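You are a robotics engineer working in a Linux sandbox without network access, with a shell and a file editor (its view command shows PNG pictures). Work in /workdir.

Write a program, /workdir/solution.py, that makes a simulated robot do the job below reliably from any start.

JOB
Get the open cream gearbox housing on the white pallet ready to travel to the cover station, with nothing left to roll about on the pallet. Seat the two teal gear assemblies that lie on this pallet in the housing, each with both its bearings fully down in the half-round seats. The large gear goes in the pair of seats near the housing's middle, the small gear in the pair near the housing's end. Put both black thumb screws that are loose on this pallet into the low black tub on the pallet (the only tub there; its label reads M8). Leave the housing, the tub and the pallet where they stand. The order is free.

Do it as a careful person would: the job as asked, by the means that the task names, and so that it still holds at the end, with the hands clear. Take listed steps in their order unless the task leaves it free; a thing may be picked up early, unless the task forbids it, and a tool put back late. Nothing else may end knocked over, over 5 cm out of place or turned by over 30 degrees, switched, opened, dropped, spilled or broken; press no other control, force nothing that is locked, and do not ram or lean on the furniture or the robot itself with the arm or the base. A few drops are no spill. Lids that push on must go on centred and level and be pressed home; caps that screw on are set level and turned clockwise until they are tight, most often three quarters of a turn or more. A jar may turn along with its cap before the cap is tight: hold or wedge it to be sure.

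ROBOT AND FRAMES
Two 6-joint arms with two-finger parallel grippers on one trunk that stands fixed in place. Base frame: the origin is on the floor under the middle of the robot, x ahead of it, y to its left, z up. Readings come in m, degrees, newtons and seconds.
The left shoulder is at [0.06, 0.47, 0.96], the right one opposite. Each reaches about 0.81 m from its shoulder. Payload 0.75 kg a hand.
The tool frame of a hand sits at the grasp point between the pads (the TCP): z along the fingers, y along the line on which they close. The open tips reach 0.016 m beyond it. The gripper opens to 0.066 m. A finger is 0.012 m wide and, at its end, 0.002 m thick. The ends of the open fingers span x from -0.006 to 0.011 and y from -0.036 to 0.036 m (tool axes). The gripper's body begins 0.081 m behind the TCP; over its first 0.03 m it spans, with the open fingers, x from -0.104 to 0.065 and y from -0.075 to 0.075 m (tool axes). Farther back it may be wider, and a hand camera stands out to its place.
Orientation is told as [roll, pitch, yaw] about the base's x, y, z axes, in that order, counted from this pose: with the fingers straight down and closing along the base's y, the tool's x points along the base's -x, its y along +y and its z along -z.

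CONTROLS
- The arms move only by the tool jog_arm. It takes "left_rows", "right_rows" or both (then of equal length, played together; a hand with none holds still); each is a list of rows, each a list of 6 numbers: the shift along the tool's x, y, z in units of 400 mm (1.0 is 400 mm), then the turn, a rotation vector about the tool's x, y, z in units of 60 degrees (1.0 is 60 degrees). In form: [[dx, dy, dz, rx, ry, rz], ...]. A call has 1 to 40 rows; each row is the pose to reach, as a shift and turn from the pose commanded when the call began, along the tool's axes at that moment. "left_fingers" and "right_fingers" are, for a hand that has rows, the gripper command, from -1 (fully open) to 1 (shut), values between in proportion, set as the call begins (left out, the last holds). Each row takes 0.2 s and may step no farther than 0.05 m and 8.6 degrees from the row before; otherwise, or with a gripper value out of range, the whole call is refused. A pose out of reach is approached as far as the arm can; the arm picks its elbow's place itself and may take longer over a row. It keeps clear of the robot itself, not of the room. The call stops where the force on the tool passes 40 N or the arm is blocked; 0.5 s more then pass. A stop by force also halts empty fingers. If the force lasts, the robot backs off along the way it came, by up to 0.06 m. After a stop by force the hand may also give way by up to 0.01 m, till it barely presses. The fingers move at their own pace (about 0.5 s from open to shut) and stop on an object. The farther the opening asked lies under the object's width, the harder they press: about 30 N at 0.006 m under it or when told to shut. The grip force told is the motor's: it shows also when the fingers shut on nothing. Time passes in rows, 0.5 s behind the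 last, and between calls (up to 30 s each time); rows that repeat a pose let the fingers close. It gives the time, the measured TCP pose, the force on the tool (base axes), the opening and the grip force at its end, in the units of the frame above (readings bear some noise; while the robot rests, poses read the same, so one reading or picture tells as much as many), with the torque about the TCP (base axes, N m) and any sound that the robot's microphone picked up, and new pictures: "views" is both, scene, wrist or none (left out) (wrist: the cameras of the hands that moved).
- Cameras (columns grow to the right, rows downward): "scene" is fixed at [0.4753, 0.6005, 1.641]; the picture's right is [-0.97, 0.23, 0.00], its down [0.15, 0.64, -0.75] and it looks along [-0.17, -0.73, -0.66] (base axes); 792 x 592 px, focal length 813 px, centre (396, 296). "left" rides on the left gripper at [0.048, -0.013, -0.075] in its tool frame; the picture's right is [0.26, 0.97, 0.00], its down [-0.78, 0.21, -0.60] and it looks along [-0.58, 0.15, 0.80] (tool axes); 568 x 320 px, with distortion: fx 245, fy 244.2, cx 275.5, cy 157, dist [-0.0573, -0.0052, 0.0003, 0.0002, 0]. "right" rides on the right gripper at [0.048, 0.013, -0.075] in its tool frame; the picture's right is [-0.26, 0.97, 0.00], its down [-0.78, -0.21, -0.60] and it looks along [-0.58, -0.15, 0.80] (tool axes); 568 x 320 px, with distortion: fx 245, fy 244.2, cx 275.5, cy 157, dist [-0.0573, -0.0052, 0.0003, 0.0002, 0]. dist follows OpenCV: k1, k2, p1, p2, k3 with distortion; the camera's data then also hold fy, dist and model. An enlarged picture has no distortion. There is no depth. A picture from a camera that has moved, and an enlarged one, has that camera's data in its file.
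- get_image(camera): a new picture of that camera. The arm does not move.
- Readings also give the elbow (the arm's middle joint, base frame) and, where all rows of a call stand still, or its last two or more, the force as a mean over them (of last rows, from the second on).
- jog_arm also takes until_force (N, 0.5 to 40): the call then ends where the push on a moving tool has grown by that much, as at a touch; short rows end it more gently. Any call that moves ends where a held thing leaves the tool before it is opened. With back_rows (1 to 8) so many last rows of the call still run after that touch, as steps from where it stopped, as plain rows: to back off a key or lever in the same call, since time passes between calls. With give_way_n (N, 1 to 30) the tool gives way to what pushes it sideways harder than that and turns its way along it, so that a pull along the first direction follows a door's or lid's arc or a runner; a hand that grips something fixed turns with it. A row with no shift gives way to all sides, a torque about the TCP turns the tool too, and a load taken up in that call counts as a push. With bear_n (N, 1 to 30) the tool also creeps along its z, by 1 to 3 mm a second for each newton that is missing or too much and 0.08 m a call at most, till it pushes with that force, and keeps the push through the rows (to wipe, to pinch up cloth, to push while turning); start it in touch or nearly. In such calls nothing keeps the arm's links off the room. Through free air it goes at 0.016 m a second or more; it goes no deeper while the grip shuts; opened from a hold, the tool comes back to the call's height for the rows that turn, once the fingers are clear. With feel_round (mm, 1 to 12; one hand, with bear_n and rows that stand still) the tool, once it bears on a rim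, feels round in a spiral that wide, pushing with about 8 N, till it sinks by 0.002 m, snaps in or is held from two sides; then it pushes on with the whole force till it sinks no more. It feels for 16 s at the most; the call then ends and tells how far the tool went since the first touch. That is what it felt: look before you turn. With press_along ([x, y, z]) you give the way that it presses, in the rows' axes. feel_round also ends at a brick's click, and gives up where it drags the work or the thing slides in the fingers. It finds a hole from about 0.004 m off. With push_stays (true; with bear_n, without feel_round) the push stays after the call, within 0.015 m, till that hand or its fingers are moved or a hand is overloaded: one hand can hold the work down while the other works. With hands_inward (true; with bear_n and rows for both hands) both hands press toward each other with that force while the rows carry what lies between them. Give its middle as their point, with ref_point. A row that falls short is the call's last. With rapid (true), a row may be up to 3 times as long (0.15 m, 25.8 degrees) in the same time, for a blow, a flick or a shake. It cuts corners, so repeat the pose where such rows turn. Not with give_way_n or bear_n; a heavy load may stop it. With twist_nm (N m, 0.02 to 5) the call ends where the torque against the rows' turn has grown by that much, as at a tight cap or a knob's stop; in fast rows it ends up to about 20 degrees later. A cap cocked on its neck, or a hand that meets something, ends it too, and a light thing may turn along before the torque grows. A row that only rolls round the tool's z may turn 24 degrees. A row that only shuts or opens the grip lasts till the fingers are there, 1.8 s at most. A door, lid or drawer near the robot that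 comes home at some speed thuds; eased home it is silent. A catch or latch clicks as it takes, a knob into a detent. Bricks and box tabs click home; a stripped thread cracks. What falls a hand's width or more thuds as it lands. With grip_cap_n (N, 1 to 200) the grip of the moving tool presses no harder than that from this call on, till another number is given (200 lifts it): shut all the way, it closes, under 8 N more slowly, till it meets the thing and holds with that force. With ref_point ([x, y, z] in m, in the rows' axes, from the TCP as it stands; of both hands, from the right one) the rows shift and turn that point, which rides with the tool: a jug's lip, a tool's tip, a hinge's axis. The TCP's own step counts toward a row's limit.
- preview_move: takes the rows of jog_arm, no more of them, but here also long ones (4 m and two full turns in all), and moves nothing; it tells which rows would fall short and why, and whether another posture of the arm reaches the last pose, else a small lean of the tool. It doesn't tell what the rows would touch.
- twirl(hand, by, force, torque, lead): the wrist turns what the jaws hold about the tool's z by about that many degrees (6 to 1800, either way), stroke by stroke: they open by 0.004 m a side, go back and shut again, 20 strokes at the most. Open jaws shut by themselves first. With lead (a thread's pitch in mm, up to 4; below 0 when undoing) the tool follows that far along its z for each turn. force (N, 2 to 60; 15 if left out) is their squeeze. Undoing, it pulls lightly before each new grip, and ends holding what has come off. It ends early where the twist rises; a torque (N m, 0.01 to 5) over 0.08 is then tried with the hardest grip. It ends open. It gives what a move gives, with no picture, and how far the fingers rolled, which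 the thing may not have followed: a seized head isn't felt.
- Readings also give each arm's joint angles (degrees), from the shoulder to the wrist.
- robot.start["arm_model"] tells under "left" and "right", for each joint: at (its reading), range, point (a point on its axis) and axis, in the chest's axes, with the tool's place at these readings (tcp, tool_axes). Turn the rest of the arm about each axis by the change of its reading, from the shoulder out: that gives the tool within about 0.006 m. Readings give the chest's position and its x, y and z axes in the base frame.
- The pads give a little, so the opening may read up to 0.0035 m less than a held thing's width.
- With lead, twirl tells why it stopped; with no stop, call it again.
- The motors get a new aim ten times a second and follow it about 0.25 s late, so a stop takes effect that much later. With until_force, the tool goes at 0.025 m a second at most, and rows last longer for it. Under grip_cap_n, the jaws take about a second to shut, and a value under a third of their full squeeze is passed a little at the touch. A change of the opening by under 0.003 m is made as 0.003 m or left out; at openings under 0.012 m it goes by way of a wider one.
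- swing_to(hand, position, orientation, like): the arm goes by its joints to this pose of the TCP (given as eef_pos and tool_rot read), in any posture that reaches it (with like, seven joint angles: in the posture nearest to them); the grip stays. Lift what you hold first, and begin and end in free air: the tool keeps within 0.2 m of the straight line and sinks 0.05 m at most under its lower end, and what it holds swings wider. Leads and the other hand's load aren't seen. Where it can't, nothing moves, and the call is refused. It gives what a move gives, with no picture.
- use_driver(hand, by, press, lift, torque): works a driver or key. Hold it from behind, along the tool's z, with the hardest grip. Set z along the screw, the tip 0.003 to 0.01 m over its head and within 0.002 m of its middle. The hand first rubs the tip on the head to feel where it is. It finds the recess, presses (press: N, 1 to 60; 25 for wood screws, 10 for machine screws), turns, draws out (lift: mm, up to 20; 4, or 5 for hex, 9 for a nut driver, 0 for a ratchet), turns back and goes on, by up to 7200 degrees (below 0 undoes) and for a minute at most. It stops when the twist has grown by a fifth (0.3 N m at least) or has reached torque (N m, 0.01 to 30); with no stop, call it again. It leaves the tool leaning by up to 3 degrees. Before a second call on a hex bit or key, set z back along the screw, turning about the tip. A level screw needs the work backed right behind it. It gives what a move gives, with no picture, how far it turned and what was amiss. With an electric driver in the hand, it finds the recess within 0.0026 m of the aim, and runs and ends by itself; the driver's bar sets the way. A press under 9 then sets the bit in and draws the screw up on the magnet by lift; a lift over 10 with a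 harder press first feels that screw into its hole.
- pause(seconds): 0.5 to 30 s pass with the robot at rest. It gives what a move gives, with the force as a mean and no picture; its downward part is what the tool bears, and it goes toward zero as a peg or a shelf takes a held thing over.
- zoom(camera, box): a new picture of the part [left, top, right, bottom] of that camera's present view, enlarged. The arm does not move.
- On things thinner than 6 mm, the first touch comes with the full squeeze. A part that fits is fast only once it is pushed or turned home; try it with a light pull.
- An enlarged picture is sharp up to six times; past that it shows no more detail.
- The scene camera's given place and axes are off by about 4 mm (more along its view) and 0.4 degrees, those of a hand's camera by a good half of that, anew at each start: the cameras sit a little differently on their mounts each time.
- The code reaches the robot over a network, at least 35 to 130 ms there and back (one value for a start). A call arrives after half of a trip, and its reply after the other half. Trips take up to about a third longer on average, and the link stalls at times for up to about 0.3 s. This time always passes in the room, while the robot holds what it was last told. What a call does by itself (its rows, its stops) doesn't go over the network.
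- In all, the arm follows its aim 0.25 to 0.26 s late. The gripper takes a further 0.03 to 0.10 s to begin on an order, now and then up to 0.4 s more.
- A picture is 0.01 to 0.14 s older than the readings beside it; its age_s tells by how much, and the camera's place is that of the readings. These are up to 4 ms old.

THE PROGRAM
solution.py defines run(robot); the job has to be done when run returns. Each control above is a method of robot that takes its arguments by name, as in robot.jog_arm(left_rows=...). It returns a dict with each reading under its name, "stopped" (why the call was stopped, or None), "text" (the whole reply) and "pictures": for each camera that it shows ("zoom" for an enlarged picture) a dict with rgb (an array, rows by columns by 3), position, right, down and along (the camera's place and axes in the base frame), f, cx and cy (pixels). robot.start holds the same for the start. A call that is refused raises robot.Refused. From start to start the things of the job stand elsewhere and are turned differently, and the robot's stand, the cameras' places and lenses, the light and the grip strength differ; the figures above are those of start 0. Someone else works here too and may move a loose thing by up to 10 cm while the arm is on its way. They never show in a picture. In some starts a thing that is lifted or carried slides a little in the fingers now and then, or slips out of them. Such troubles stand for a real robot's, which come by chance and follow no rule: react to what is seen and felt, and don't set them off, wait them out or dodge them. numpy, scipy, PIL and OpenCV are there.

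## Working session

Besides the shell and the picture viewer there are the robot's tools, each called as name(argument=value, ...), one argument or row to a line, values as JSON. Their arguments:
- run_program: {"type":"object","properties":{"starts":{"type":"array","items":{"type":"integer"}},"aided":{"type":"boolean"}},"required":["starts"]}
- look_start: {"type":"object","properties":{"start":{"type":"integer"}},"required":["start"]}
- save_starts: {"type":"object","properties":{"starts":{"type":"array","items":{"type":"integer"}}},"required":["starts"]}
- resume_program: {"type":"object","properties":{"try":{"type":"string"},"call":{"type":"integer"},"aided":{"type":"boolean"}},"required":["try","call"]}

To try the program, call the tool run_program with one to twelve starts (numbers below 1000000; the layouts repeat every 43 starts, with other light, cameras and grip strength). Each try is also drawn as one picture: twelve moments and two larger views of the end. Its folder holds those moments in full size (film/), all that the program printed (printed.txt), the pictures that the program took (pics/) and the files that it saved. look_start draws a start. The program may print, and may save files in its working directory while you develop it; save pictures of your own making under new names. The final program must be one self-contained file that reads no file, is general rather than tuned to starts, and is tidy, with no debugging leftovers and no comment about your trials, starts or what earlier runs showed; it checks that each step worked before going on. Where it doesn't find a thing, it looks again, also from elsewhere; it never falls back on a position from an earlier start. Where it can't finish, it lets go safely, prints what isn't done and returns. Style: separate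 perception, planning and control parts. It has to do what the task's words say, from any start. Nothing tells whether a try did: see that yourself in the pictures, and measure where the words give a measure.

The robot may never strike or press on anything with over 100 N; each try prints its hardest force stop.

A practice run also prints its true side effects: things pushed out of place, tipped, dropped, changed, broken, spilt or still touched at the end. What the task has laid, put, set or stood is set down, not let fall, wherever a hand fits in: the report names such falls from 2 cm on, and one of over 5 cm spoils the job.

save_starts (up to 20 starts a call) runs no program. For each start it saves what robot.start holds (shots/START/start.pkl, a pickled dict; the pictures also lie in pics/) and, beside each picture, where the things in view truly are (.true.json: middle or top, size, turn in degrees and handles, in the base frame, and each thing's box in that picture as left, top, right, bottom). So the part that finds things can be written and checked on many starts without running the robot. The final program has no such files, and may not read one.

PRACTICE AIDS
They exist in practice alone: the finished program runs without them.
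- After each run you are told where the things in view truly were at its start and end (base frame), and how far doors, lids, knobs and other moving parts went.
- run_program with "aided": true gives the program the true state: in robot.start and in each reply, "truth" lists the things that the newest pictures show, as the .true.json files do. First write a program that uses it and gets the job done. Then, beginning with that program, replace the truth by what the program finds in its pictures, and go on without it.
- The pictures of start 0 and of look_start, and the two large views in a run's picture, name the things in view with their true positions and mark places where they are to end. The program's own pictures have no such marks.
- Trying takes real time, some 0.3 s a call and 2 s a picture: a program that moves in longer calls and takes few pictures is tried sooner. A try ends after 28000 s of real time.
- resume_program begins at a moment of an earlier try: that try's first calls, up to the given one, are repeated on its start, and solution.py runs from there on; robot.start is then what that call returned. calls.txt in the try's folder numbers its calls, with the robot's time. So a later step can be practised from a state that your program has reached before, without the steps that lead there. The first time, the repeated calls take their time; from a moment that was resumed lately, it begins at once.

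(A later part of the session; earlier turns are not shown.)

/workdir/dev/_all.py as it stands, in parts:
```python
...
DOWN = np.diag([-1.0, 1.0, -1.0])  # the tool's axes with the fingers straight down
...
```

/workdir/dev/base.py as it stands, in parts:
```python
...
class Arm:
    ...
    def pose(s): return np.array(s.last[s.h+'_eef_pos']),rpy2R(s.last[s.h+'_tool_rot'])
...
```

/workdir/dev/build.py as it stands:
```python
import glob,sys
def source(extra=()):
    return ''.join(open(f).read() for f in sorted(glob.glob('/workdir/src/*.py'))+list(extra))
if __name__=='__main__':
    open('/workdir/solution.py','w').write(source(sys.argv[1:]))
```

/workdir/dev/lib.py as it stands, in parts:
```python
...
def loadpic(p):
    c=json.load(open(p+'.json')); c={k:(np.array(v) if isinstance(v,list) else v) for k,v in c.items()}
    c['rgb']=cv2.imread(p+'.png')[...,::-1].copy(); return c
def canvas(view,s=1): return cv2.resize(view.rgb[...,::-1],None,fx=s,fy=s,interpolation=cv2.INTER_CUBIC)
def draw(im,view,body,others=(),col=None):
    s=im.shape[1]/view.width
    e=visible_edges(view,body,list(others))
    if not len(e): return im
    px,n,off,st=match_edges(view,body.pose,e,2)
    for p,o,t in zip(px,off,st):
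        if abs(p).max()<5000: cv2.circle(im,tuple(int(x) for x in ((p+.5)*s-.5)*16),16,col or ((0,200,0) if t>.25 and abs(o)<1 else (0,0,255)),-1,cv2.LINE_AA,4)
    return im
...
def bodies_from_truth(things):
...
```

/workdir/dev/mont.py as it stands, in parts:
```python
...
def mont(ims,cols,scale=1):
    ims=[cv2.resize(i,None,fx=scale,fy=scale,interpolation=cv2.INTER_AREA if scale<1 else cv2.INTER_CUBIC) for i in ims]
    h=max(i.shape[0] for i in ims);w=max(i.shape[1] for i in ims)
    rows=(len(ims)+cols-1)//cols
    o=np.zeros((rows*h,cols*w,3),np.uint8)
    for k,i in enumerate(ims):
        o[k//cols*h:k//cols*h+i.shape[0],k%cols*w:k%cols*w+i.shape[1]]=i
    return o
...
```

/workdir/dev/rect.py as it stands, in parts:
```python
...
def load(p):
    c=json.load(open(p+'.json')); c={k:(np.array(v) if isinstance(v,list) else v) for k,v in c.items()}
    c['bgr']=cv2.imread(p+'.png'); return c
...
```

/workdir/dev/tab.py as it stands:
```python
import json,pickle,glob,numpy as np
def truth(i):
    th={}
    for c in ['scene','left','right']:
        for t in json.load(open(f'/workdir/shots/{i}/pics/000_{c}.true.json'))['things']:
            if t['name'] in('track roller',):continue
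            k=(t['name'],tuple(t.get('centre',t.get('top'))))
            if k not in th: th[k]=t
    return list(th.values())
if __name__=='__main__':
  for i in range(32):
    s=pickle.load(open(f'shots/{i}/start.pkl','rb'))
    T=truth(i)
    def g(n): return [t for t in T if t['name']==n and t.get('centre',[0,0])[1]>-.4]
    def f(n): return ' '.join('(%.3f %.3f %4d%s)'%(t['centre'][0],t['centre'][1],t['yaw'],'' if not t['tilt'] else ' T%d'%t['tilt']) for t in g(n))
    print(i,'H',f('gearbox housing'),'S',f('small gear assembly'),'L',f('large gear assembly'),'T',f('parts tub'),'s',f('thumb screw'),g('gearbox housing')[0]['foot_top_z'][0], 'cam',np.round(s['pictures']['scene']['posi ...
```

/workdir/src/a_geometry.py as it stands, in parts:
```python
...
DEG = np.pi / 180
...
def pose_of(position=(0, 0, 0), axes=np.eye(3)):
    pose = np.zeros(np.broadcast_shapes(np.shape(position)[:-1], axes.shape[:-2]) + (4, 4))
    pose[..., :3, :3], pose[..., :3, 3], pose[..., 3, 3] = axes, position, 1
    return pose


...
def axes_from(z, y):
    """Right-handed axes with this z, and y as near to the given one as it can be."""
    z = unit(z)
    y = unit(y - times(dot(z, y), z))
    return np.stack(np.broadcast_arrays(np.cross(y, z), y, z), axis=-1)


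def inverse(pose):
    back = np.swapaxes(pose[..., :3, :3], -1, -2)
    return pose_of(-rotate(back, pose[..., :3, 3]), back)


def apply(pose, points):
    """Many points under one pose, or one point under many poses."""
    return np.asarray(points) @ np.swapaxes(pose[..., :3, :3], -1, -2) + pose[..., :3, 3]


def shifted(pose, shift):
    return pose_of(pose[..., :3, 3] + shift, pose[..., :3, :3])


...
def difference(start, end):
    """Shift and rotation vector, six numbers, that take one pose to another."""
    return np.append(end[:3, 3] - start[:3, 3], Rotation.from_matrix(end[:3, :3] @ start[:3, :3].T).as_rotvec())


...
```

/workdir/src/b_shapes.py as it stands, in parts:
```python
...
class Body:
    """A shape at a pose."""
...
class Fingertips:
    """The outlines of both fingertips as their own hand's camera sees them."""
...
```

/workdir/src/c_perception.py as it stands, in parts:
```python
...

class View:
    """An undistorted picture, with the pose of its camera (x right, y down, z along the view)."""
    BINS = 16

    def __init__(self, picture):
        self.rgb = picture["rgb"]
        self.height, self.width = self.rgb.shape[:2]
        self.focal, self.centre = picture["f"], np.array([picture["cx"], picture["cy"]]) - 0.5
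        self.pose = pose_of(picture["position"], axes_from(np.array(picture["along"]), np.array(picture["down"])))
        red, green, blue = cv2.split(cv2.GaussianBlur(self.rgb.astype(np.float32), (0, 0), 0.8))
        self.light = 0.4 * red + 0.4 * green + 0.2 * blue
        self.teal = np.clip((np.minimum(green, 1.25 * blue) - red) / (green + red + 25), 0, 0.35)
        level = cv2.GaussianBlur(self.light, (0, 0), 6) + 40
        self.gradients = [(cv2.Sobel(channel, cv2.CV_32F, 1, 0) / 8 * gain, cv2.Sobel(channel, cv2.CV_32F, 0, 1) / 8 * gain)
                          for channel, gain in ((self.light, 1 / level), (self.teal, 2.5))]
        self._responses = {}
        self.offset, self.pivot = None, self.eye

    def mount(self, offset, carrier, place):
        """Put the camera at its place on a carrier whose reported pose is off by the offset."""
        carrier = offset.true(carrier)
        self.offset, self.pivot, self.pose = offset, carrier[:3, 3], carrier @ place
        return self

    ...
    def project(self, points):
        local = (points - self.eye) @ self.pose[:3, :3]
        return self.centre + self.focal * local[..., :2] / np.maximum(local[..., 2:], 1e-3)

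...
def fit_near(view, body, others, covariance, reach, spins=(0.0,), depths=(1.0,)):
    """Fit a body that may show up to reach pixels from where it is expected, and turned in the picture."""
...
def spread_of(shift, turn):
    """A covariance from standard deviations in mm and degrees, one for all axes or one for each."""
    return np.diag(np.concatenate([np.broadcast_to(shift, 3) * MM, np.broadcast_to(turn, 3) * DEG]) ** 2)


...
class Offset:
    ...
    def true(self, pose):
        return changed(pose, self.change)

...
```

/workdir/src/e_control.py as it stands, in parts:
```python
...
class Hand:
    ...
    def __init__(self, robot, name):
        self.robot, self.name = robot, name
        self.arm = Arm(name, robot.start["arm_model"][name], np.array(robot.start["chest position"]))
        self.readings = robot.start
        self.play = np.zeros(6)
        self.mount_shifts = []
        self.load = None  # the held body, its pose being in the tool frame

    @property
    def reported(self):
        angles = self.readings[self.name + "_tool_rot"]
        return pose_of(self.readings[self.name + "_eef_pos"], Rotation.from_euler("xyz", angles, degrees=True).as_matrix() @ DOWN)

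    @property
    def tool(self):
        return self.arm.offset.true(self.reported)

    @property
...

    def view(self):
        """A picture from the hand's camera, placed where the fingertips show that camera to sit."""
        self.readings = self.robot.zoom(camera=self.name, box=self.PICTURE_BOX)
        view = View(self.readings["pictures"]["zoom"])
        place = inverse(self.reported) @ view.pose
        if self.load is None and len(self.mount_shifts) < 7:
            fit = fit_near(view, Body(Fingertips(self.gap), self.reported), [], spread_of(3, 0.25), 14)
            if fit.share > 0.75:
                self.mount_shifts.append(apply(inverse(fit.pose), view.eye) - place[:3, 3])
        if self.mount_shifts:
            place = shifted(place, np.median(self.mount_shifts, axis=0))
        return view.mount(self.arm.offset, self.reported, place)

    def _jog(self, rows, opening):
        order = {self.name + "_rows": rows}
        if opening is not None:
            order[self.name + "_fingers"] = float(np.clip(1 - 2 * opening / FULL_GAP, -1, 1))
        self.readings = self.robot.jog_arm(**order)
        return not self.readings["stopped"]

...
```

```bash
cd /workdir && python - <<'EOF'
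s=open('src/e_control.py').read()
a=s.index("        self.readings = robot.start\n"); b=s.index("    @property\n    def tool")
s=s[:a]+'''        self._read(robot.start)
        self.play = np.zeros(6)
        self.mount = inverse(self.reported) @ camera_pose(robot.start["pictures"][name])
        self.mount_shifts = []
        self.load = None  # the held body, its pose being in the tool frame

    def _read(self, reply):
        axes = Rotation.from_euler("xyz", reply[self.name + "_tool_rot"], degrees=True).as_matrix() @ DOWN
        self.reported = pose_of(reply[self.name + "_eef_pos"], axes)
        self.gap = reply[self.name + "_finger_gap"]
        self.readings = reply

'''+s[b:]
a=s.index("    @property\n    def gap"); b=s.index("    def _jog")
s=s[:a]+'''    def view(self):
        """A picture from the hand's camera, placed where the fingertips show that camera to sit."""
        view = View(self.robot.zoom(camera=self.name, box=self.PICTURE_BOX)["pictures"]["zoom"])
        self.reported = view.pose @ inverse(self.mount)
        if self.load is None and len(self.mount_shifts) < 7:
            fit = fit_near(view, Body(Fingertips(self.gap), self.reported), [], spread_of(3, 0.25), 14)
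            if fit.share > 0.75:
                self.mount_shifts.append(apply(inverse(fit.pose), view.eye) - self.mount[:3, 3])
        shift = np.median(self.mount_shifts, axis=0) if self.mount_shifts else 0
        return view.mount(self.arm.offset, self.reported, shifted(self.mount, shift))

'''+s[b:]
s=s.replace('''        self.readings = self.robot.jog_arm(**order)
''','''        self._read(self.robot.jog_arm(**order))
''')
open('src/e_control.py','w').write(s)
s=open('src/c_perception.py').read()
s=s.replace('''class View:
    """An undistorted picture, with the pose of its camera (x right, y down, z along the view)."""''','''def camera_pose(picture):
    """The reported pose of a picture's camera: x right, y down, z along the view."""
    return pose_of(picture["position"], axes_from(np.array(picture["along"]), np.array(picture["down"])))


class View:
    """An undistorted picture, with the pose of its camera."""''')
s=s.replace('''self.pose = pose_of(picture["position"], axes_from(np.array(picture["along"]), np.array(picture["down"])))''','self.pose = camera_pose(picture)')
open('src/c_perception.py','w').write(s)
EOF
python dev/build.py dev/e4.py && python -c "import solution"; cat runs/007_start4/log.txt
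```

```text
route [np.float64(1.159), np.float64(1.13), np.float64(1.13)]
  move 22 miss [-0.2  1.1  3.1 -1.6 -0.4 -0.2] F [-2.   2.3  3.1] gap 66.1 
  move 5 miss [ 0.3  0.6  3.3 -0.7  0.  -0.2] F [-5.6  6.5 -8.2] gap 66.1 
route [np.float64(1.16), np.float64(1.13), np.float64(1.13)]
  move 22 miss [-1.2 -0.6  0.5  1.4 -0.1  0.4] F [ -8.   -4.5 -10.8] gap 66.1 
  move 4 miss [-0.7 -3.1  2.4  0.4 -0.2 -0.2] F [-6.  -7.6 -9. ] gap 66.1 
grip 0.2559470526334171 [  4.3 -24.6   0.  125.6]
route [np.float64(1.127), np.float64(1.024), np.float64(1.024)]
  move 22 miss [-2.8 -1.4  4.9  0.9 -0.   0. ] F [ -4.7 -10.6  -5.1] gap 45.9 
  move 11 miss [-0.4 -1.3  0.   0.8  0.2  0.2] F [ -5.1 -20.8  -6.6] gap 45.9 
```

run_program(
  starts=[4],
  aided=true,
)

```text
start 4: the program ran to its end; ended at 195 s after 119 calls; force stops 1, the hardest at 40 N; side effects: housing near was pushed out of place; picture: runs/008_start4/film.png
truly, at the start (base frame, m): small gear assembly middle [0.423, 0.128, 0.944], turned 180.0 degrees; near housing's input seat top [0.395, -0.093, 0.974], turned 180.0 degrees; large gear assembly middle [0.573, 0.103, 0.966], turned 180.0 degrees; near housing's output seat top [0.395, -0.027, 0.974], turned 180.0 degrees; thumb screw middle [0.301, 0.019, 0.937], turned 160.0 degrees; parts tub middle [0.56, -0.101, 0.946], turned -4.0 degrees; thumb screw middle [0.292, -0.119, 0.937], turned -91.0 degrees; gearbox housing middle [0.395, -0.04, 0.959], turned 180.0 degrees; input shaft middle [0.427, 0.128, 0.944], turned to -0.0 degrees (shut 0.0, open 360.0); track roller middle [0.31, 0.154, 0.88], turned to 0.0 degrees (shut 0.0, open 360.0); track roller middle [0.31, -0.164, 0.88], turned to 0.0 degrees (shut 0.0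, open 360.0); track roller middle [0.31, 0.2, 0.88], turned to 0.0 degrees (shut 0.0, open 360.0); track roller middle [0.31, -0.21, 0.88], turned to 0.0 degrees (shut 0.0, open 360.0); track roller middle [0.31, 0.245, 0.88], turned to 0.0 degrees (shut 0.0, open 360.0); track roller middle [0.31, -0.255, 0.88], turned to 0.0 degrees (shut 0.0, open 360.0); workpiece pallet middle [0.473, -0.007, 0.907], turned 180.0 degrees
truly, at the end (base frame, m): small gear assembly middle [0.335, -0.139, 0.998], turned -167.0 degrees; near housing's input seat top [0.334, -0.14, 0.974], turned -167.0 degrees; large gear assembly middle [0.41, 0.021, 0.966], turned -136.0 degrees; near housing's output seat top [0.318, -0.075, 0.974], turned -167.0 degrees; thumb screw middle [0.57, -0.126, 0.933], turned 141.0 degrees; parts tub middle [0.554, -0.129, 0.946], turned -3.0 degrees; thumb screw middle [0.52, -0.113, 0.931], turned 128.0 degrees; gearbox cover middle [0.414, -0.718, 1.029], turned -180.0 degrees; track roller middle [0.31, -0.574, 0.88], turned to -0.0 degrees (shut 0.0, open 360.0); track roller middle [0.31, -0.528, 0.88], turned to 0.0 degrees (shut 0.0, open 360.0); track roller middle [0.31, -0.483, 0.88], turned to 0.0 degrees (shut 0.0, open 360.0); gearbox housing middle [0.414, -0.718, 0.959], turned 180.0 degrees; track roller middle [0.31, -0.437, 0.88], turned to 0.0 degrees (shut 0.0, open 360.0); track roller middle [0.31, -0.392, 0.88], turned to 0.0 degrees (shut 0.0, open 360.0); track roller middle [0.31, -0.346, 0.88], turned to 0.0 degrees (shut 0.0, open 360.0); workpiece pallet middle [0.473, -0.728, 0.907], turned 180.0 degrees
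truly, parts that move: input shaft turns from 0 (shut) to 360 (open) degrees: -0 at the start, -0 to 17.1 on the way, 17.1 at the end; track roller turns from 0 (shut) to 360 (open) degrees: 0 at the start, -41 to 60.4 on the way, -40.7 at the end; track roller turns from 0 (shut) to 360 (open) degrees: 0 at the start, 0 to 0 on the way, 0 at the end; track roller turns from 0 (shut) to 360 (open) degrees: 0 at the start, 0 to 0 on the way, 0 at the end; track roller turns from 0 (shut) to 360 (open) degrees: 0 at the start, 0 to 0 on the way, 0 at the end; track roller turns from 0 (shut) to 360 (open) degrees: 0 at the start, 0 to 0 on the way, 0 at the end; track roller turns from 0 (shut) to 360 (open) degrees: 0 at the start, 0 to 0 on the way, 0 at the end; track roller turns from 0 (shut) to 360 (open) degrees: 0 at the start, 0 to 0 on the way, 0 at the end
```

```bash
cd /workdir && cut -c1-210 runs/008_start4/log.txt | sed 's/np.float64//g' | tail -n +9
```

```text
  move 22 miss [-2.8 -1.4  4.9  0.9 -0.   0. ] F [ -4.7 -10.6  -5.1] gap 45.9 
  move 11 miss [-0.3 -1.2 -0.1  0.7  0.4 -0. ] F [ -5.1 -20.7  -6.5] gap 45.9 
look 0 take thumb screw  | thumb 1.00/49 [  1.3 -10.   -6.6] | thumb 0.86/56 [ 3.1 -3.  -0.6] 
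     off [-5.6  9.1  5.4  1.5 -3.2 -0.6]
  move 5 miss [ 1.   2.3  8.6  0.7 -0.8  0.2] F [ 5.8 23.   2.5] gap 45.9 
look 1 take thumb screw  | thumb 1.00/50 [ 0.7 -0.1  0.9] 
     off [-6.3  9.2  4.5  1.5 -3.2 -0.6]
  move 3 miss [-1.   1.5 -4.9 -0.7  0.4 -0. ] F [-0.4 -0.1  5.7] gap 45.9 
  move 2 miss [ 0.3 -0.2 -1.3 -0.2  0.2 -0. ] F [ -6.1 -16.7  -0.7] gap 45.9 
look 2 at grip  | small 0.78/18 [ 2.1 -0.3  1.3] | thumb 1.00/52 [-0.1 -0.3  0.8] 
     off [-6.2  9.6  3.7  1.2 -3.2 -0.6]
gap 0.0165 24.4
look 3 shut  load 0.86/32 [ 0.   2.   1.1  1.7 -0.7 -0. ] | small 0.83/19 [ 2.1 -0.5  0.7] 
     off [-6.2  9.6  3.7  1.2 -3.2 -0.6]
  move 5 miss [ 0.4  3.7  7.8  1.1 -0.4  0.4] F [-0.1  3.3 -7.4] gap 16.5 
look 4 lifted  load 0.73/22 [-0.  -0.   0.   0.2 -0.   0. ] | small 0.69/35 [ 0.9 -0.4  1.4] 
     off [-7.1 10.5  2.9  1.1 -3.  -1. ]
drop 2.0202224201683956 [  33.   -14.4    0.  -151.4] [561.8 -75.1 953.6]
route [(1.152), (1.152), (1.018)]
  move 22 miss [ 0.9  1.  -2.  -0.4  0.2 -0.2] F [11.2 25.9 15.5] gap 16.5 
  move 22 miss [-0.9  0.3  2.1 -0.1 -0.6  0.3] F [-12.7 -13.  -12. ] gap 16.5 
  move 22 miss [-1.1  1.  -3.1 -0.3 -0.  -0.5] F [-22.3 -14.  -16.1] gap 16.5 
  move 13 miss [-3.3  0.3  0.4 -0.1  0.1  0.2] F [-24.1 -14.7  -6.3] gap 16.5 
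look 5 over tub  load 0.52/16 [ 0.1 -0.5  1.9 -0.1  0.3  0. ] | small 0.14/28 [  2.   -7.5 -20.7] | large 0.16/19 [-10.9  -7.   -6.7] | tub 1.00/52 [ 1.1 10.4 -3.3] | housi 0.62/21 [-5.3 -0.6  6.8] 
     off [-2.6  4.1  5.1 -2.5 -3.3 -2.1]
  move 7 miss [-3.5  2.3  2.3 -0.1  0.4  0.1] F [20.5 10.8  4.3] gap 16.5 
  move 2 miss [-3.4  0.6 -9.4 -0.8  1.   0.6] F [21.1 10.9 10.5] gap 16.5 
  move 2 miss [ 0.2  2.7 -7.4  0.2  0.4 -0.2] F [ 4.2 -0.6  7.8] gap 16.5 
  move 1 miss [ 0.8 -2.4 -6.  -0.7  0.3 -0.1] F [-2.8 -3.9 11. ] gap 16.5 
look 6 in tub  load 0.47/14 [ 0.5 -0.6  1.6  0.2 -0.   0. ] | tub 0.90/28 [-0.7 10.5  7.7] 
     off [-1.7 -6.4 -2.4 -2.1 -3.3 -2.2]
  move 7 miss [ 2.  -0.6 21.1  1.2 -2.3 -0.1] F [22.  12.8 -0.8] gap 28.3 
look 7 dropped  | tub 0.82/27 [  2.3 -12.1  -3.4] 
     off [-2.6  5.1  0.7 -0.8 -2.8 -2. ]
route [(1.004), (1.13), (1.13)]
  move 22 miss [ 4.9  4.4 -3.  -1.   1.   0.1] F [13.8  1.6  5.1] gap 28.3 
  move 15 miss [ 2.7 -0.7 -0.9 -0.4  0.5 -0. ] F [-1.8  3.6 -9.5] gap 28.3 
grip 0.18573898448417697 [ -3.5 -19.7   0.  112.7]
route [(1.131), (1.027), (1.027)]
  move 22 miss [-4.  13.7 -1.6 -5.1  1.6 34.2] F [ -5.4 -11.1  -5.8] gap 46.5 
  move 5 miss [-0.   3.7  0.8  0.3 -0.3  1. ] F [ -5.1 -12.7  -5.1] gap 46.5 
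look 8 take thumb screw  | housi 0.94/95 [ 2.6  8.6 -5.9] | thumb 1.00/50 [-2.3  2.7  0.1] 
     off [-2.9 -7.7  5.4 -0.  -2.9 -0.4]
  move 5 miss [ 0.4  3.8  2.4  0.3 -0.1  0.3] F [-0.1  1.5  6.5] gap 46.5 
look 9 take thumb screw  | housi 0.93/37 [ 1.1 -0.1  0.9] | thumb 0.91/41 [ 0.2  0.1 -0. ] 
     off [-3.7 -8.2  4.4  0.  -2.9 -0.2]
  move 3 miss [ 0.3  2.5 -0.7  0.2 -0.   0.3] F [-0.9  1.5  6.6] gap 46.5 
  move 2 miss [-0.1 -0.8  0.8  0.2  0.2 -0.2] F [-0.4  2.7  6.2] gap 46.5 
look 10 at grip  | thumb 0.96/45 [ 0.1 -0.   2.1] 
     off [-3.7 -8.1  2.4  0.2 -3.  -0.2]
gap 0.0165 24.0
look 11 shut  load 0.85/33 [ 1.1  1.5 -0.2 -2.7 -0.3  0. ] 
     off [-3.7 -8.1  2.4  0.2 -3.  -0.2]
  move 5 miss [ 1.8  3.   1.4  0.  -0.6  0.1] F [-0.5  1.5 -8.1] gap 16.5 
look 12 lifted  load 0.88/36 [-0.   0.1 -0.2 -1.4 -0.2  0. ] | housi 0.98/46 [-0.3 -0.5 -0.5] 
     off [-3.2 -8.   2.9  0.2 -3.  -0. ]
drop 2.1588730821764073 [  35.6   -5.6    0.  -136.2] [552.  -87.7 958.3]
route [(1.068), (1.068), (1.022)]
  move 22 miss [-0.   2.9 -3.5 -0.4  0.2  0.1] F [-11.1 -12.7  -6.8] gap 16.5 
  move 22 miss [-1.8  0.3  0.5 -0.3 -0.5  0.3] F [-17.3 -13.2  -8.6] gap 16.5 
  move 20 miss [-2.2  0.7 -2.4 -0.1  0.5 -0.3] F [-12.7  -6.9  -0.2] gap 16.5 
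look 13 over tub  load 0.50/19 [-0.1 -0.4 -1.5 -1.1  1.2  0.2] | tub 1.00/47 [-10.1 -11.1   0.9] | housi 0.05/5 [-0.7  3.5 -8.9] 
     off [ 6.7  3.4  2.   0.  -3.1 -2.7]
  move 7 miss [-0.7  1.2 12.2  0.7 -1.1  0.3] F [27.1 15.2  1.1] gap 16.5 
look 14 in tub  load 0.34/13 [ 0.3  0.8  0.4 -1.7  0.1 -0.1] | tub 0.82/36 [-9.   3.3 -4.1] 
     off [15.8  0.3  6.1 -0.2 -2.7 -2.7]
  move 7 miss [ 1.1  0.8  1.6 -0.2 -0.2 -0.2] F [10.5  6.  -4.3] gap 28.3 
look 15 dropped  | tub 0.67/39 [4.  3.4 0.4] | housi 0.13/14 [ 2.4  1.5 -2.7] 
     off [12.6 -1.9  6.  -0.8 -2.3 -2.6]
route [(1.007), (1.13), (1.13)]
  move 22 miss [ 6.2  1.1 -3.2 -1.2  0.5  0.2] F [12.   0.4  5.2] gap 28.3 
  move 11 miss [-0.2  0.9 -1.2 -0.3  0.6 -0.1] F [ 1.9  0.6 -7.3] gap 28.3 
grip 0.1611878372941397 [-21.   -0.2   0.  132.7]
route [(1.128), (1.044), (1.044)]
  move 22 miss [-0.4  2.2  5.9 -0.8 -0.3 -0. ] F [-11.8   7.1  -6.6] gap 52.1 
  move 9 miss [-0.3 -0.2  0.8 -0.2 -0.2 -0.2] F [-9.5  7.3 -3.7] gap 52.1 
look 16 take small gear  | small 0.82/278 [ 1.9 25.4 -4.2] | large 0.72/73 [ 0.1 -7.4  1.2] | housi 1.00/23 [ 2.5 -1.9 -2.3] 
     off [ -2.9 -13.3   0.6  -4.8   1.2   2.7]
  move 4 miss [-1.3 -1.9  1.2 -0.2  0.1  0.3] F [ 2.6 -1.8  7. ] gap 52.1 
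look 17 take small gear  | small 0.78/253 [-1.9  1.7 -1.4] | large 0.35/8 [ 0.4 -0.1  1. ] 
     off [ -1.9 -15.4   2.4  -4.    0.8   2.9]
  move 4 miss [ 1.9  3.7 -1.1  0.3  0.4  0.1] F [ 3.7 -1.4  7.2] gap 52.1 
  move 2 miss [ 0.3 -0.7  0.7  0.3 -0.4  0.1] F [ 2.2 -1.4  6.4] gap 52.1 
look 18 at grip  | small 0.75/189 [-0.9  0.1  0.4] 
     off [ -1.1 -15.4   2.1  -4.    0.7   3.1]
gap 0.0269 23.8
look 19 shut  load 0.76/182 [ 1.2 -1.2 -1.  -0.   0.  -0.5] 
     off [ -1.1 -15.4   2.1  -4.    0.7   3.1]
  move 5 miss [ 0.5 -4.5  8.6 -1.6 -0.9 -0.4] F [  0.    1.  -12.9] gap 26.9 
look 20 lifted  load 0.74/176 [-0.5 -0.2  1.3  0.   0.2  0.2] 
     off [ -1.1 -15.4   2.1  -4.    0.7   3.1]
rest 1.0928005063490203 [-42.5  -0.1   0.  148.4]
route [(1.077), (1.077), (1.067)]
  move 18 miss [  5.6   2.4 -11.    0.3   1.    0.6] F [ 16.  -17.8   7.4] gap 26.9 
look 21 hover  load 0.59/142 [ 0.6 -0.6 -1.3  0.   0.  -0.3] | housi 0.89/63 [ 2.3 -4.6 -6.6] 
     off [ -2.8 -12.8   7.8  -2.5   1.7   1.5]
   bearings [-50.5   2.1  62.   37.4  -1.6  61.7]
  move 4 miss [4.5 3.3 0.9 0.2 0.2 0.3] F [ 19.6 -21.3   6.9] gap 26.9 
look 22 near  load 0.58/139 [-0.2 -0.  -0.1 -0.  -0.1  0. ] | housi 0.93/63 [-0.8  0.9  2. ] 
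     off [ -1.9 -14.1   5.7  -2.1   1.8   1.6]
   bearings [-46.8  -4.   32.7  41.2  -4.2  32.8]
  move 1 miss [-0.7  0.6  7.5 -0.6 -0.2 -0.2] F [ 24.7 -30.8   5.8] gap 26.9 
  move 1 miss [-0.8 -1.1 -0.5  0.1  0.   0.2] F [ -0.8   0.1 -12.9] gap 26.9 
   bearings [-43.2   1.2  28.6  44.8   0.9  28.6]
  move 2 miss [ 1.8 -0.  -1.8  0.4  0.2  0.4] F [ 22.8 -25.9   5.9] gap 26.9 
  move 1 miss [-0.5 -1.1 -2.9 -0.   0.3 -0.5] F [-15.8  17.3 -12.6] gap 26.9 
   bearings [-43.2   0.8  21.7  44.8   1.5  22.2]
  move 2 miss [ 0.3  0.8 -5.1  0.6 -0.1  0.3] F [ 1.7 -2.9  3.7] gap 26.9 
  move 1 miss [ 0.  -0.   1.5 -0.3  0.1 -0.1] F [ 5.4 -6.   5.3] gap 26.9 
   bearings [-43.9   0.1   8.3  44.1   0.2   8.5]
  move 2 miss [1.  1.8 0.7 0.4 0.  0.3] F [ 18.  -23.3   7.2] gap 26.9 
   bearings [-45.1  -1.8  -0.5  42.9  -2.1  -0.5]
  move 1 miss [ 0.9  0.2 -2.2  0.3  0.   0.2] F [ 19.7 -24.7   8. ] gap 26.9 
look 23 down  load 0.48/113 [-0.2  0.1 -0.   0.   0.4 -0.3] | housi 0.91/94 [-0.6  0.5  0.7] 
     off [ -1.3 -14.4   5.1  -2.3   1.8   1.8]
   bearings [-43.5  -0.4  -0.9  44.5  -0.8  -1.5]
  move 8 miss [ 0.6  1.2  2.3 -0.3 -0.5  0.3] F [ 18.7 -21.5   6.5] gap 38.9 
look 24 left  | housi 0.93/185 [0.6 0.6 0.1] | small 0.60/205 [0.  0.2 0.4] 
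     off [ -1.8 -14.9   5.   -2.5   1.8   1.7]
   final [-43.5   0.1  -0.1  44.5  -0.9  -1.5]
grip 0.690674776138766 [-47.9  -3.5   0.  128.5]
route [(1.063), (1.047), (1.047)]
  move 16 miss [ 3.4 -1.1 -6.6  1.4  0.5 -0.2] F [-26.4   5.9  -8.1] gap 65.8 
look 25 take large gear  | large 0.80/313 [-3.7 -3.5 -1.6] | housi 0.98/136 [-0.2  1.  -0.9] 
     off [ -0.6 -12.2   6.2  -2.7   0.6   2.3]
  move 5 miss [ 0.2  1.9 -1.4  0.3  0.3 -0. ] F [-17.7   6.6  -1.1] gap 65.8 
look 26 take large gear  | large 0.73/252 [-0.4 -0.8 -0.2] | housi 0.99/79 [-0.4  0.8  0.6] 
     off [ -0.1 -11.9   6.6  -2.5   0.7   2.3]
  move 4 miss [-0.5 -0.2  0.4  0.2  0.2 -0.1] F [-16.6   6.5  -1.2] gap 65.8 
  move 1 miss [ 0.9 -1.   2.8 -0.3  0.   0.4] F [-25.1  11.   -3.5] gap 65.8 
  move 1 miss [ 1.   2.1  0.6 -0.1 -0.3 -0.1] F [-22.4   9.5  -3.8] gap 65.8 
  move 1 miss [-1.1 -2.1 -0.8  0.2 -0.2 -0. ] F [-4.6  0.3 -0.6] gap 65.8 
  move 1 miss [-1.1  0.1  2.  -0.1  0.3 -0.2] F [19.1 -5.7  3.4] gap 65.8 
  move 1 miss [ 1.4  0.5 -1.7 -0.1 -0.2  0.5] F [-10.1   2.   -6.6] gap 65.8 
look 27 at grip  | large 0.39/111 [-0.5 -5.2  2.5] 
     off [ -0.1 -11.9   6.6  -2.5   0.7   2.3]
gap 0.0238 24.4
look 28 shut  load 0.69/194 [-1.3 -9.9  0.9 -0.1  1.  -0.5] 
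     off [ -0.1 -11.9   6.6  -2.5   0.7   2.3]
  move 5 miss [ 0.6 -1.   8.9 -0.6 -0.2  0.1] F [ -9.7   3.6 -11.5] gap 23.8 
look 29 lifted  load 0.66/181 [-0.1 -0.1 -0.2  0.  -0.2  0.1] | housi 0.99/67 [0.7 0.9 0.7] 
     off [ -1.  -12.8   7.7  -2.5   0.1   2.3]
rest 0.3498987133300957 [-29.9  -0.5   0.  145. ]
route [(1.105), (1.109), (1.109)]
  move 17 miss [-144.8 -115.2   13.4   16.5   -0.3   -3.7] F [-30.3  15.1 -16.8] gap 23.8 stopped in row 9 (left hand): the force on the tool passed its limit at 40 N (the readings are from after the stop); the
look 30 hover  load 0.65/177 [ 0.5 -0.2 -0.8  0.  -0.2  0.1] | housi 0.97/264 [ 7.7  1.  -3.8] | small 0.61/129 [ 0.1 -0.5 -0.1] 
     off [ -4.7 -15.6   8.4  -2.9   0.9   1.3]
   bearings [188.9 104.9  61.6 101.  100.5  64.3]
  move 22 miss [-4.4  0.6  9.1 -0.4 -0.3 -0.3] F [ 18.6 -13.3   1.6] gap 23.8 
  move 1 miss [ 0.2  2.3  6.  -0.5 -0.   0.3] F [ 20.1 -17.6   0.4] gap 23.8 
look 31 near  load 0.63/166 [ 0.2  1.9  0.4  0.  -0.1  0.3] | housi 0.22/21 [-17.1  15.3  -3.9] | small 0.20/28 [-24.5  10.4  -6.8] 
     off [ -4.7 -15.6   8.4  -2.9   0.9   1.3]
   bearings [ 44.7   0.3  30.2 -43.3   0.2  30.1]
  move 2 miss [ 4.1 -1.6 -9.7  0.9  0.7  0.3] F [-15.7  17.9 -12.8] gap 23.8 
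  move 2 miss [ 2.5 -0.4 -6.5  0.5  0.   0.1] F [-18.1  16.9  -8.4] gap 23.8 
  move 1 miss [-2.1  0.1  1.2  0.2  0.3  0.1] F [-13.7  14.   -5. ] gap 23.8 
  move 1 miss [-1.4 -0.8  1.2 -0.3 -0.5 -0.7] F [ 6.  -4.2 -2. ] gap 23.8 
   bearings [ 45.3   1.5  26.3 -42.7   0.5  27.1]
  move 1 miss [-0.4  1.4 -6.6  1.1  0.2 -0.6] F [ 18.6 -16.1  10.6] gap 23.8 
  move 1 miss [-1.6 -0.9 -5.   0.6  0.4 -0.1] F [-1.5  5.9  8.1] gap 24.1 
  move 1 miss [-1.1 -1.   7.1 -0.9 -0.7 -0.5] F [-0.6  5.7  6.7] gap 24.1 
  move 1 miss [ 0.   0.8 10.  -1.   0.   0.9] F [ 4.7 -1.9  0.6] gap 23.8 
   bearings [ 43.6  -0.9   8.7 -44.4   0.5   8.7]
   bearings [ 43.6  -0.9   8.7 -44.4   0.5   8.7]
  move 2 miss [ 1.2  2.6 -7.   1.2 -0.   0. ] F [ 18.  -15.9   8.3] gap 23.8 
   bearings [ 42.7  -3.4   7.5 -45.3  -3.3   7.5]
  move 1 miss [ 1.2 -0.8  0.1 -0.   0.2 -0.1] F [ 7.4 -6.7  9.8] gap 23.8 
look 32 down  load 0.27/75 [-0.5 -5.3 -4.   0.   0.3 -1.3] | housi 0.15/20 [-19.9 -12.5   1. ] | small 0.33/30 [ -4.   12.1 -18. ] 
     off [ -4.7 -15.6   8.4  -2.9   0.9   1.3]
   bearings [ 43.8   1.1  -3.6 -44.2   0.9  -3.8]
  move 8 miss [ 0.3  2.6  4.3 -0.6 -0.5  0.8] F [-0.5 -0.6 -9.3] gap 35.8 
look 33 left  | housi 0.15/27 [ 2.8  4.2 -8.2] | small 0.50/17 [ 23.3  15.2 -25. ] | large 0.21/45 [  8.9  22.7 -18.2] 
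     off [ -4.7 -15.6   8.4  -2.9   0.9   1.3]
   final [ 43.8   1.1  -3.6 -44.2   0.9  -3.8]
route [(1.071), (1.13), (1.13)]
  move 22 miss [ 7.7  0.5  2.6  1.7  0.8 -0.4] F [11.7 -2.6  7.7] gap 35.8 
  move 12 miss [ 1.6 -2.7 -0.4  0.6 -0.  -0.2] F [ -7.7  -7.8 -10. ] gap 35.8 
```

```bash
cd /workdir && cat dev/mont.py && R=runs/008_start4 && python dev/mont.py dev/m1.png 3 0.7 $R/v00.jpg $R/v02.jpg $R/v04.jpg $R/v05.jpg $R/v06.jpg $R/v07.jpg $R/v08.jpg $R/v10.jpg $R/v13.jpg $R/v14.jpg $R/v15.jpg $R/v16.jpg; grep -h "stopped in" $R/log.txt
```

```text
import sys,cv2,numpy as np
def mont(ims,cols,scale=1):
    ims=[cv2.resize(i,None,fx=scale,fy=scale,interpolation=cv2.INTER_AREA if scale<1 else cv2.INTER_CUBIC) for i in ims]
    h=max(i.shape[0] for i in ims);w=max(i.shape[1] for i in ims)
    rows=(len(ims)+cols-1)//cols
    o=np.zeros((rows*h,cols*w,3),np.uint8)
    for k,i in enumerate(ims):
        o[k//cols*h:k//cols*h+i.shape[0],k%cols*w:k%cols*w+i.shape[1]]=i
    return o
if __name__=='__main__':
    out=sys.argv[1];cols=int(sys.argv[2]);sc=float(sys.argv[3])
    cv2.imwrite(out,mont([cv2.imread(f) for f in sys.argv[4:]],cols,sc))
  move 17 miss [-144.8 -115.2   13.4   16.5   -0.3   -3.7] F [-30.3  15.1 -16.8] gap 23.8 stopped in row 9 (left hand): the force on the tool passed its limit at 40 N (the readings are from after the stop); the commanded pose is now the measured one
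```

View /workdir/dev/m1.png

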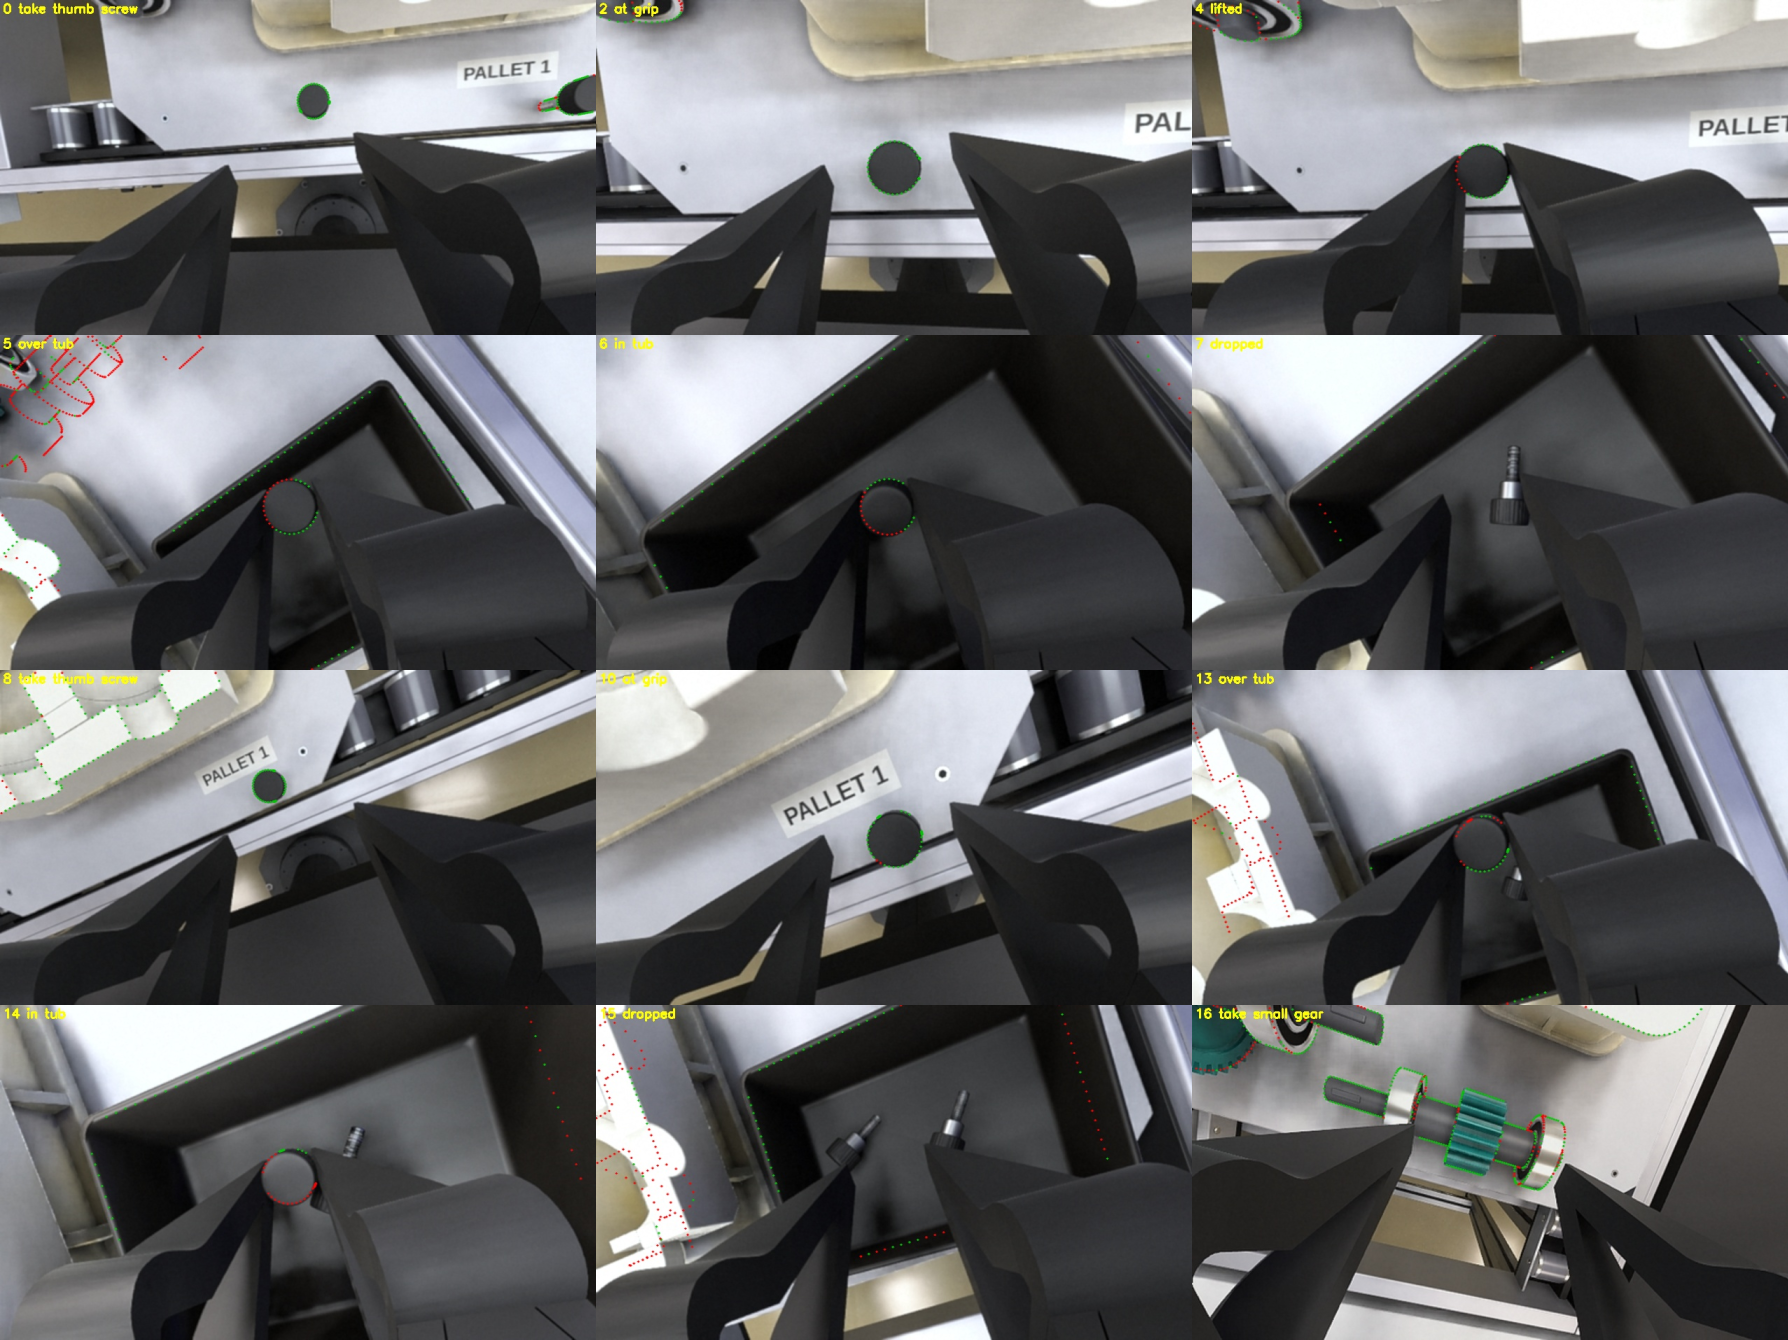

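```bash
cd /workdir && ls runs/008_start4/pics | head -20; grep zoom runs/008_start4/calls.txt | head -20; python - <<'EOF'
import json
for t in json.load(open('/workdir/shots/4/pics/000_scene.true.json'))['things']:
    if t['name'] in('parts tub','thumb screw'): print(t)
EOF
```

```text
000_left.json
000_left.png
000_right.json
000_right.png
000_scene.json
000_scene.png
007_zoom.json
007_zoom.png
011_zoom.json
011_zoom.png
013_zoom.json
013_zoom.png
017_zoom.json
017_zoom.png
019_zoom.json
019_zoom.png
021_zoom.json
021_zoom.png
028_zoom.json
028_zoom.png
5 13.1 s zoom
8 25.3 s zoom
10 27.1 s zoom
13 29.4 s zoom
15 31.1 s zoom
17 32.9 s zoom
22 52.3 s zoom
27 57.4 s zoom
30 60.6 s zoom
35 81.7 s zoom
37 83.4 s zoom
40 85.8 s zoom
42 87.1 s zoom
44 88.8 s zoom
48 104.5 s zoom
50 106.8 s zoom
53 109.9 s zoom
58 125.4 s zoom
60 127.1 s zoom
63 129.7 s zoom
{'name': 'thumb screw', 'centre': [0.301, 0.019, 0.937], 'size': [0.018, 0.018, 0.034], 'yaw': 160.0, 'tilt': 0, 'foot_top_z': [0.92, 0.954], 'box': [399, 339, 415, 364]}
{'name': 'parts tub', 'centre': [0.56, -0.101, 0.946], 'size': [0.14, 0.1, 0.052], 'yaw': -4.0, 'tilt': 0, 'foot_top_z': [0.92, 0.972], 'box': [543, 426, 705, 573]}
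{'name': 'thumb screw', 'centre': [0.292, -0.119, 0.937], 'size': [0.018, 0.018, 0.034], 'yaw': -91.0, 'tilt': 0, 'foot_top_z': [0.92, 0.954], 'box': [358, 440, 375, 465]}
```

```bash
cd /workdir && cat > dev/t6.py <<'EOF'
from lib import *
from tab import truth
import glob
B=bodies_from_truth(truth(4))
F=sorted(glob.glob('runs/008_start4/pics/*zoom.png')); ims=[]
for k in (5,7,13,15):
    v=View(loadpic(F[k+1][:-4])); H=B['housing']
    f=fit_near(v,H,[],spread_of(12,3),60,np.array([-6,-3,0,3,6])*DEG,(.9,.95,1,1.05,1.1))
    print(k,f.share,f.count,difference(H.pose,f.pose)*([1000]*3+[1/DEG]*3))
    im=canvas(v,1.5)
    if f.share>.6: v.pose=H.pose@inverse(f.pose)@v.pose
    draw(im,v,H); 
    T=B['tub']
    for z in(0,.052):
        c=np.array([[-.07,-.05,z],[.07,-.05,z],[.07,.05,z],[-.07,.05,z]])
        cv2.polylines(im,[((v.project(apply(T.pose,c))+.5)*1.5).astype(np.int32)],True,(255,0,255) if z else (255,255,0),1)
    ims.append(im)
cv2.imwrite('dev/m1.png',mont(ims,2))
EOF
python dev/t6.py
```

```text
5 0.1524822695035461 43 [ 17.32  22.94 -40.37   1.07  -7.37  -3.17]
7 0.1518987341772152 12 [ 16.16  11.53 -14.63  -1.28   0.14  -0.33]
13 0.5833333333333334 91 [0.71 2.08 5.87 1.36 2.67 2.63]
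15 0.6601941747572816 68 [-0.56  4.64  9.17  2.2   2.58  1.96]
```

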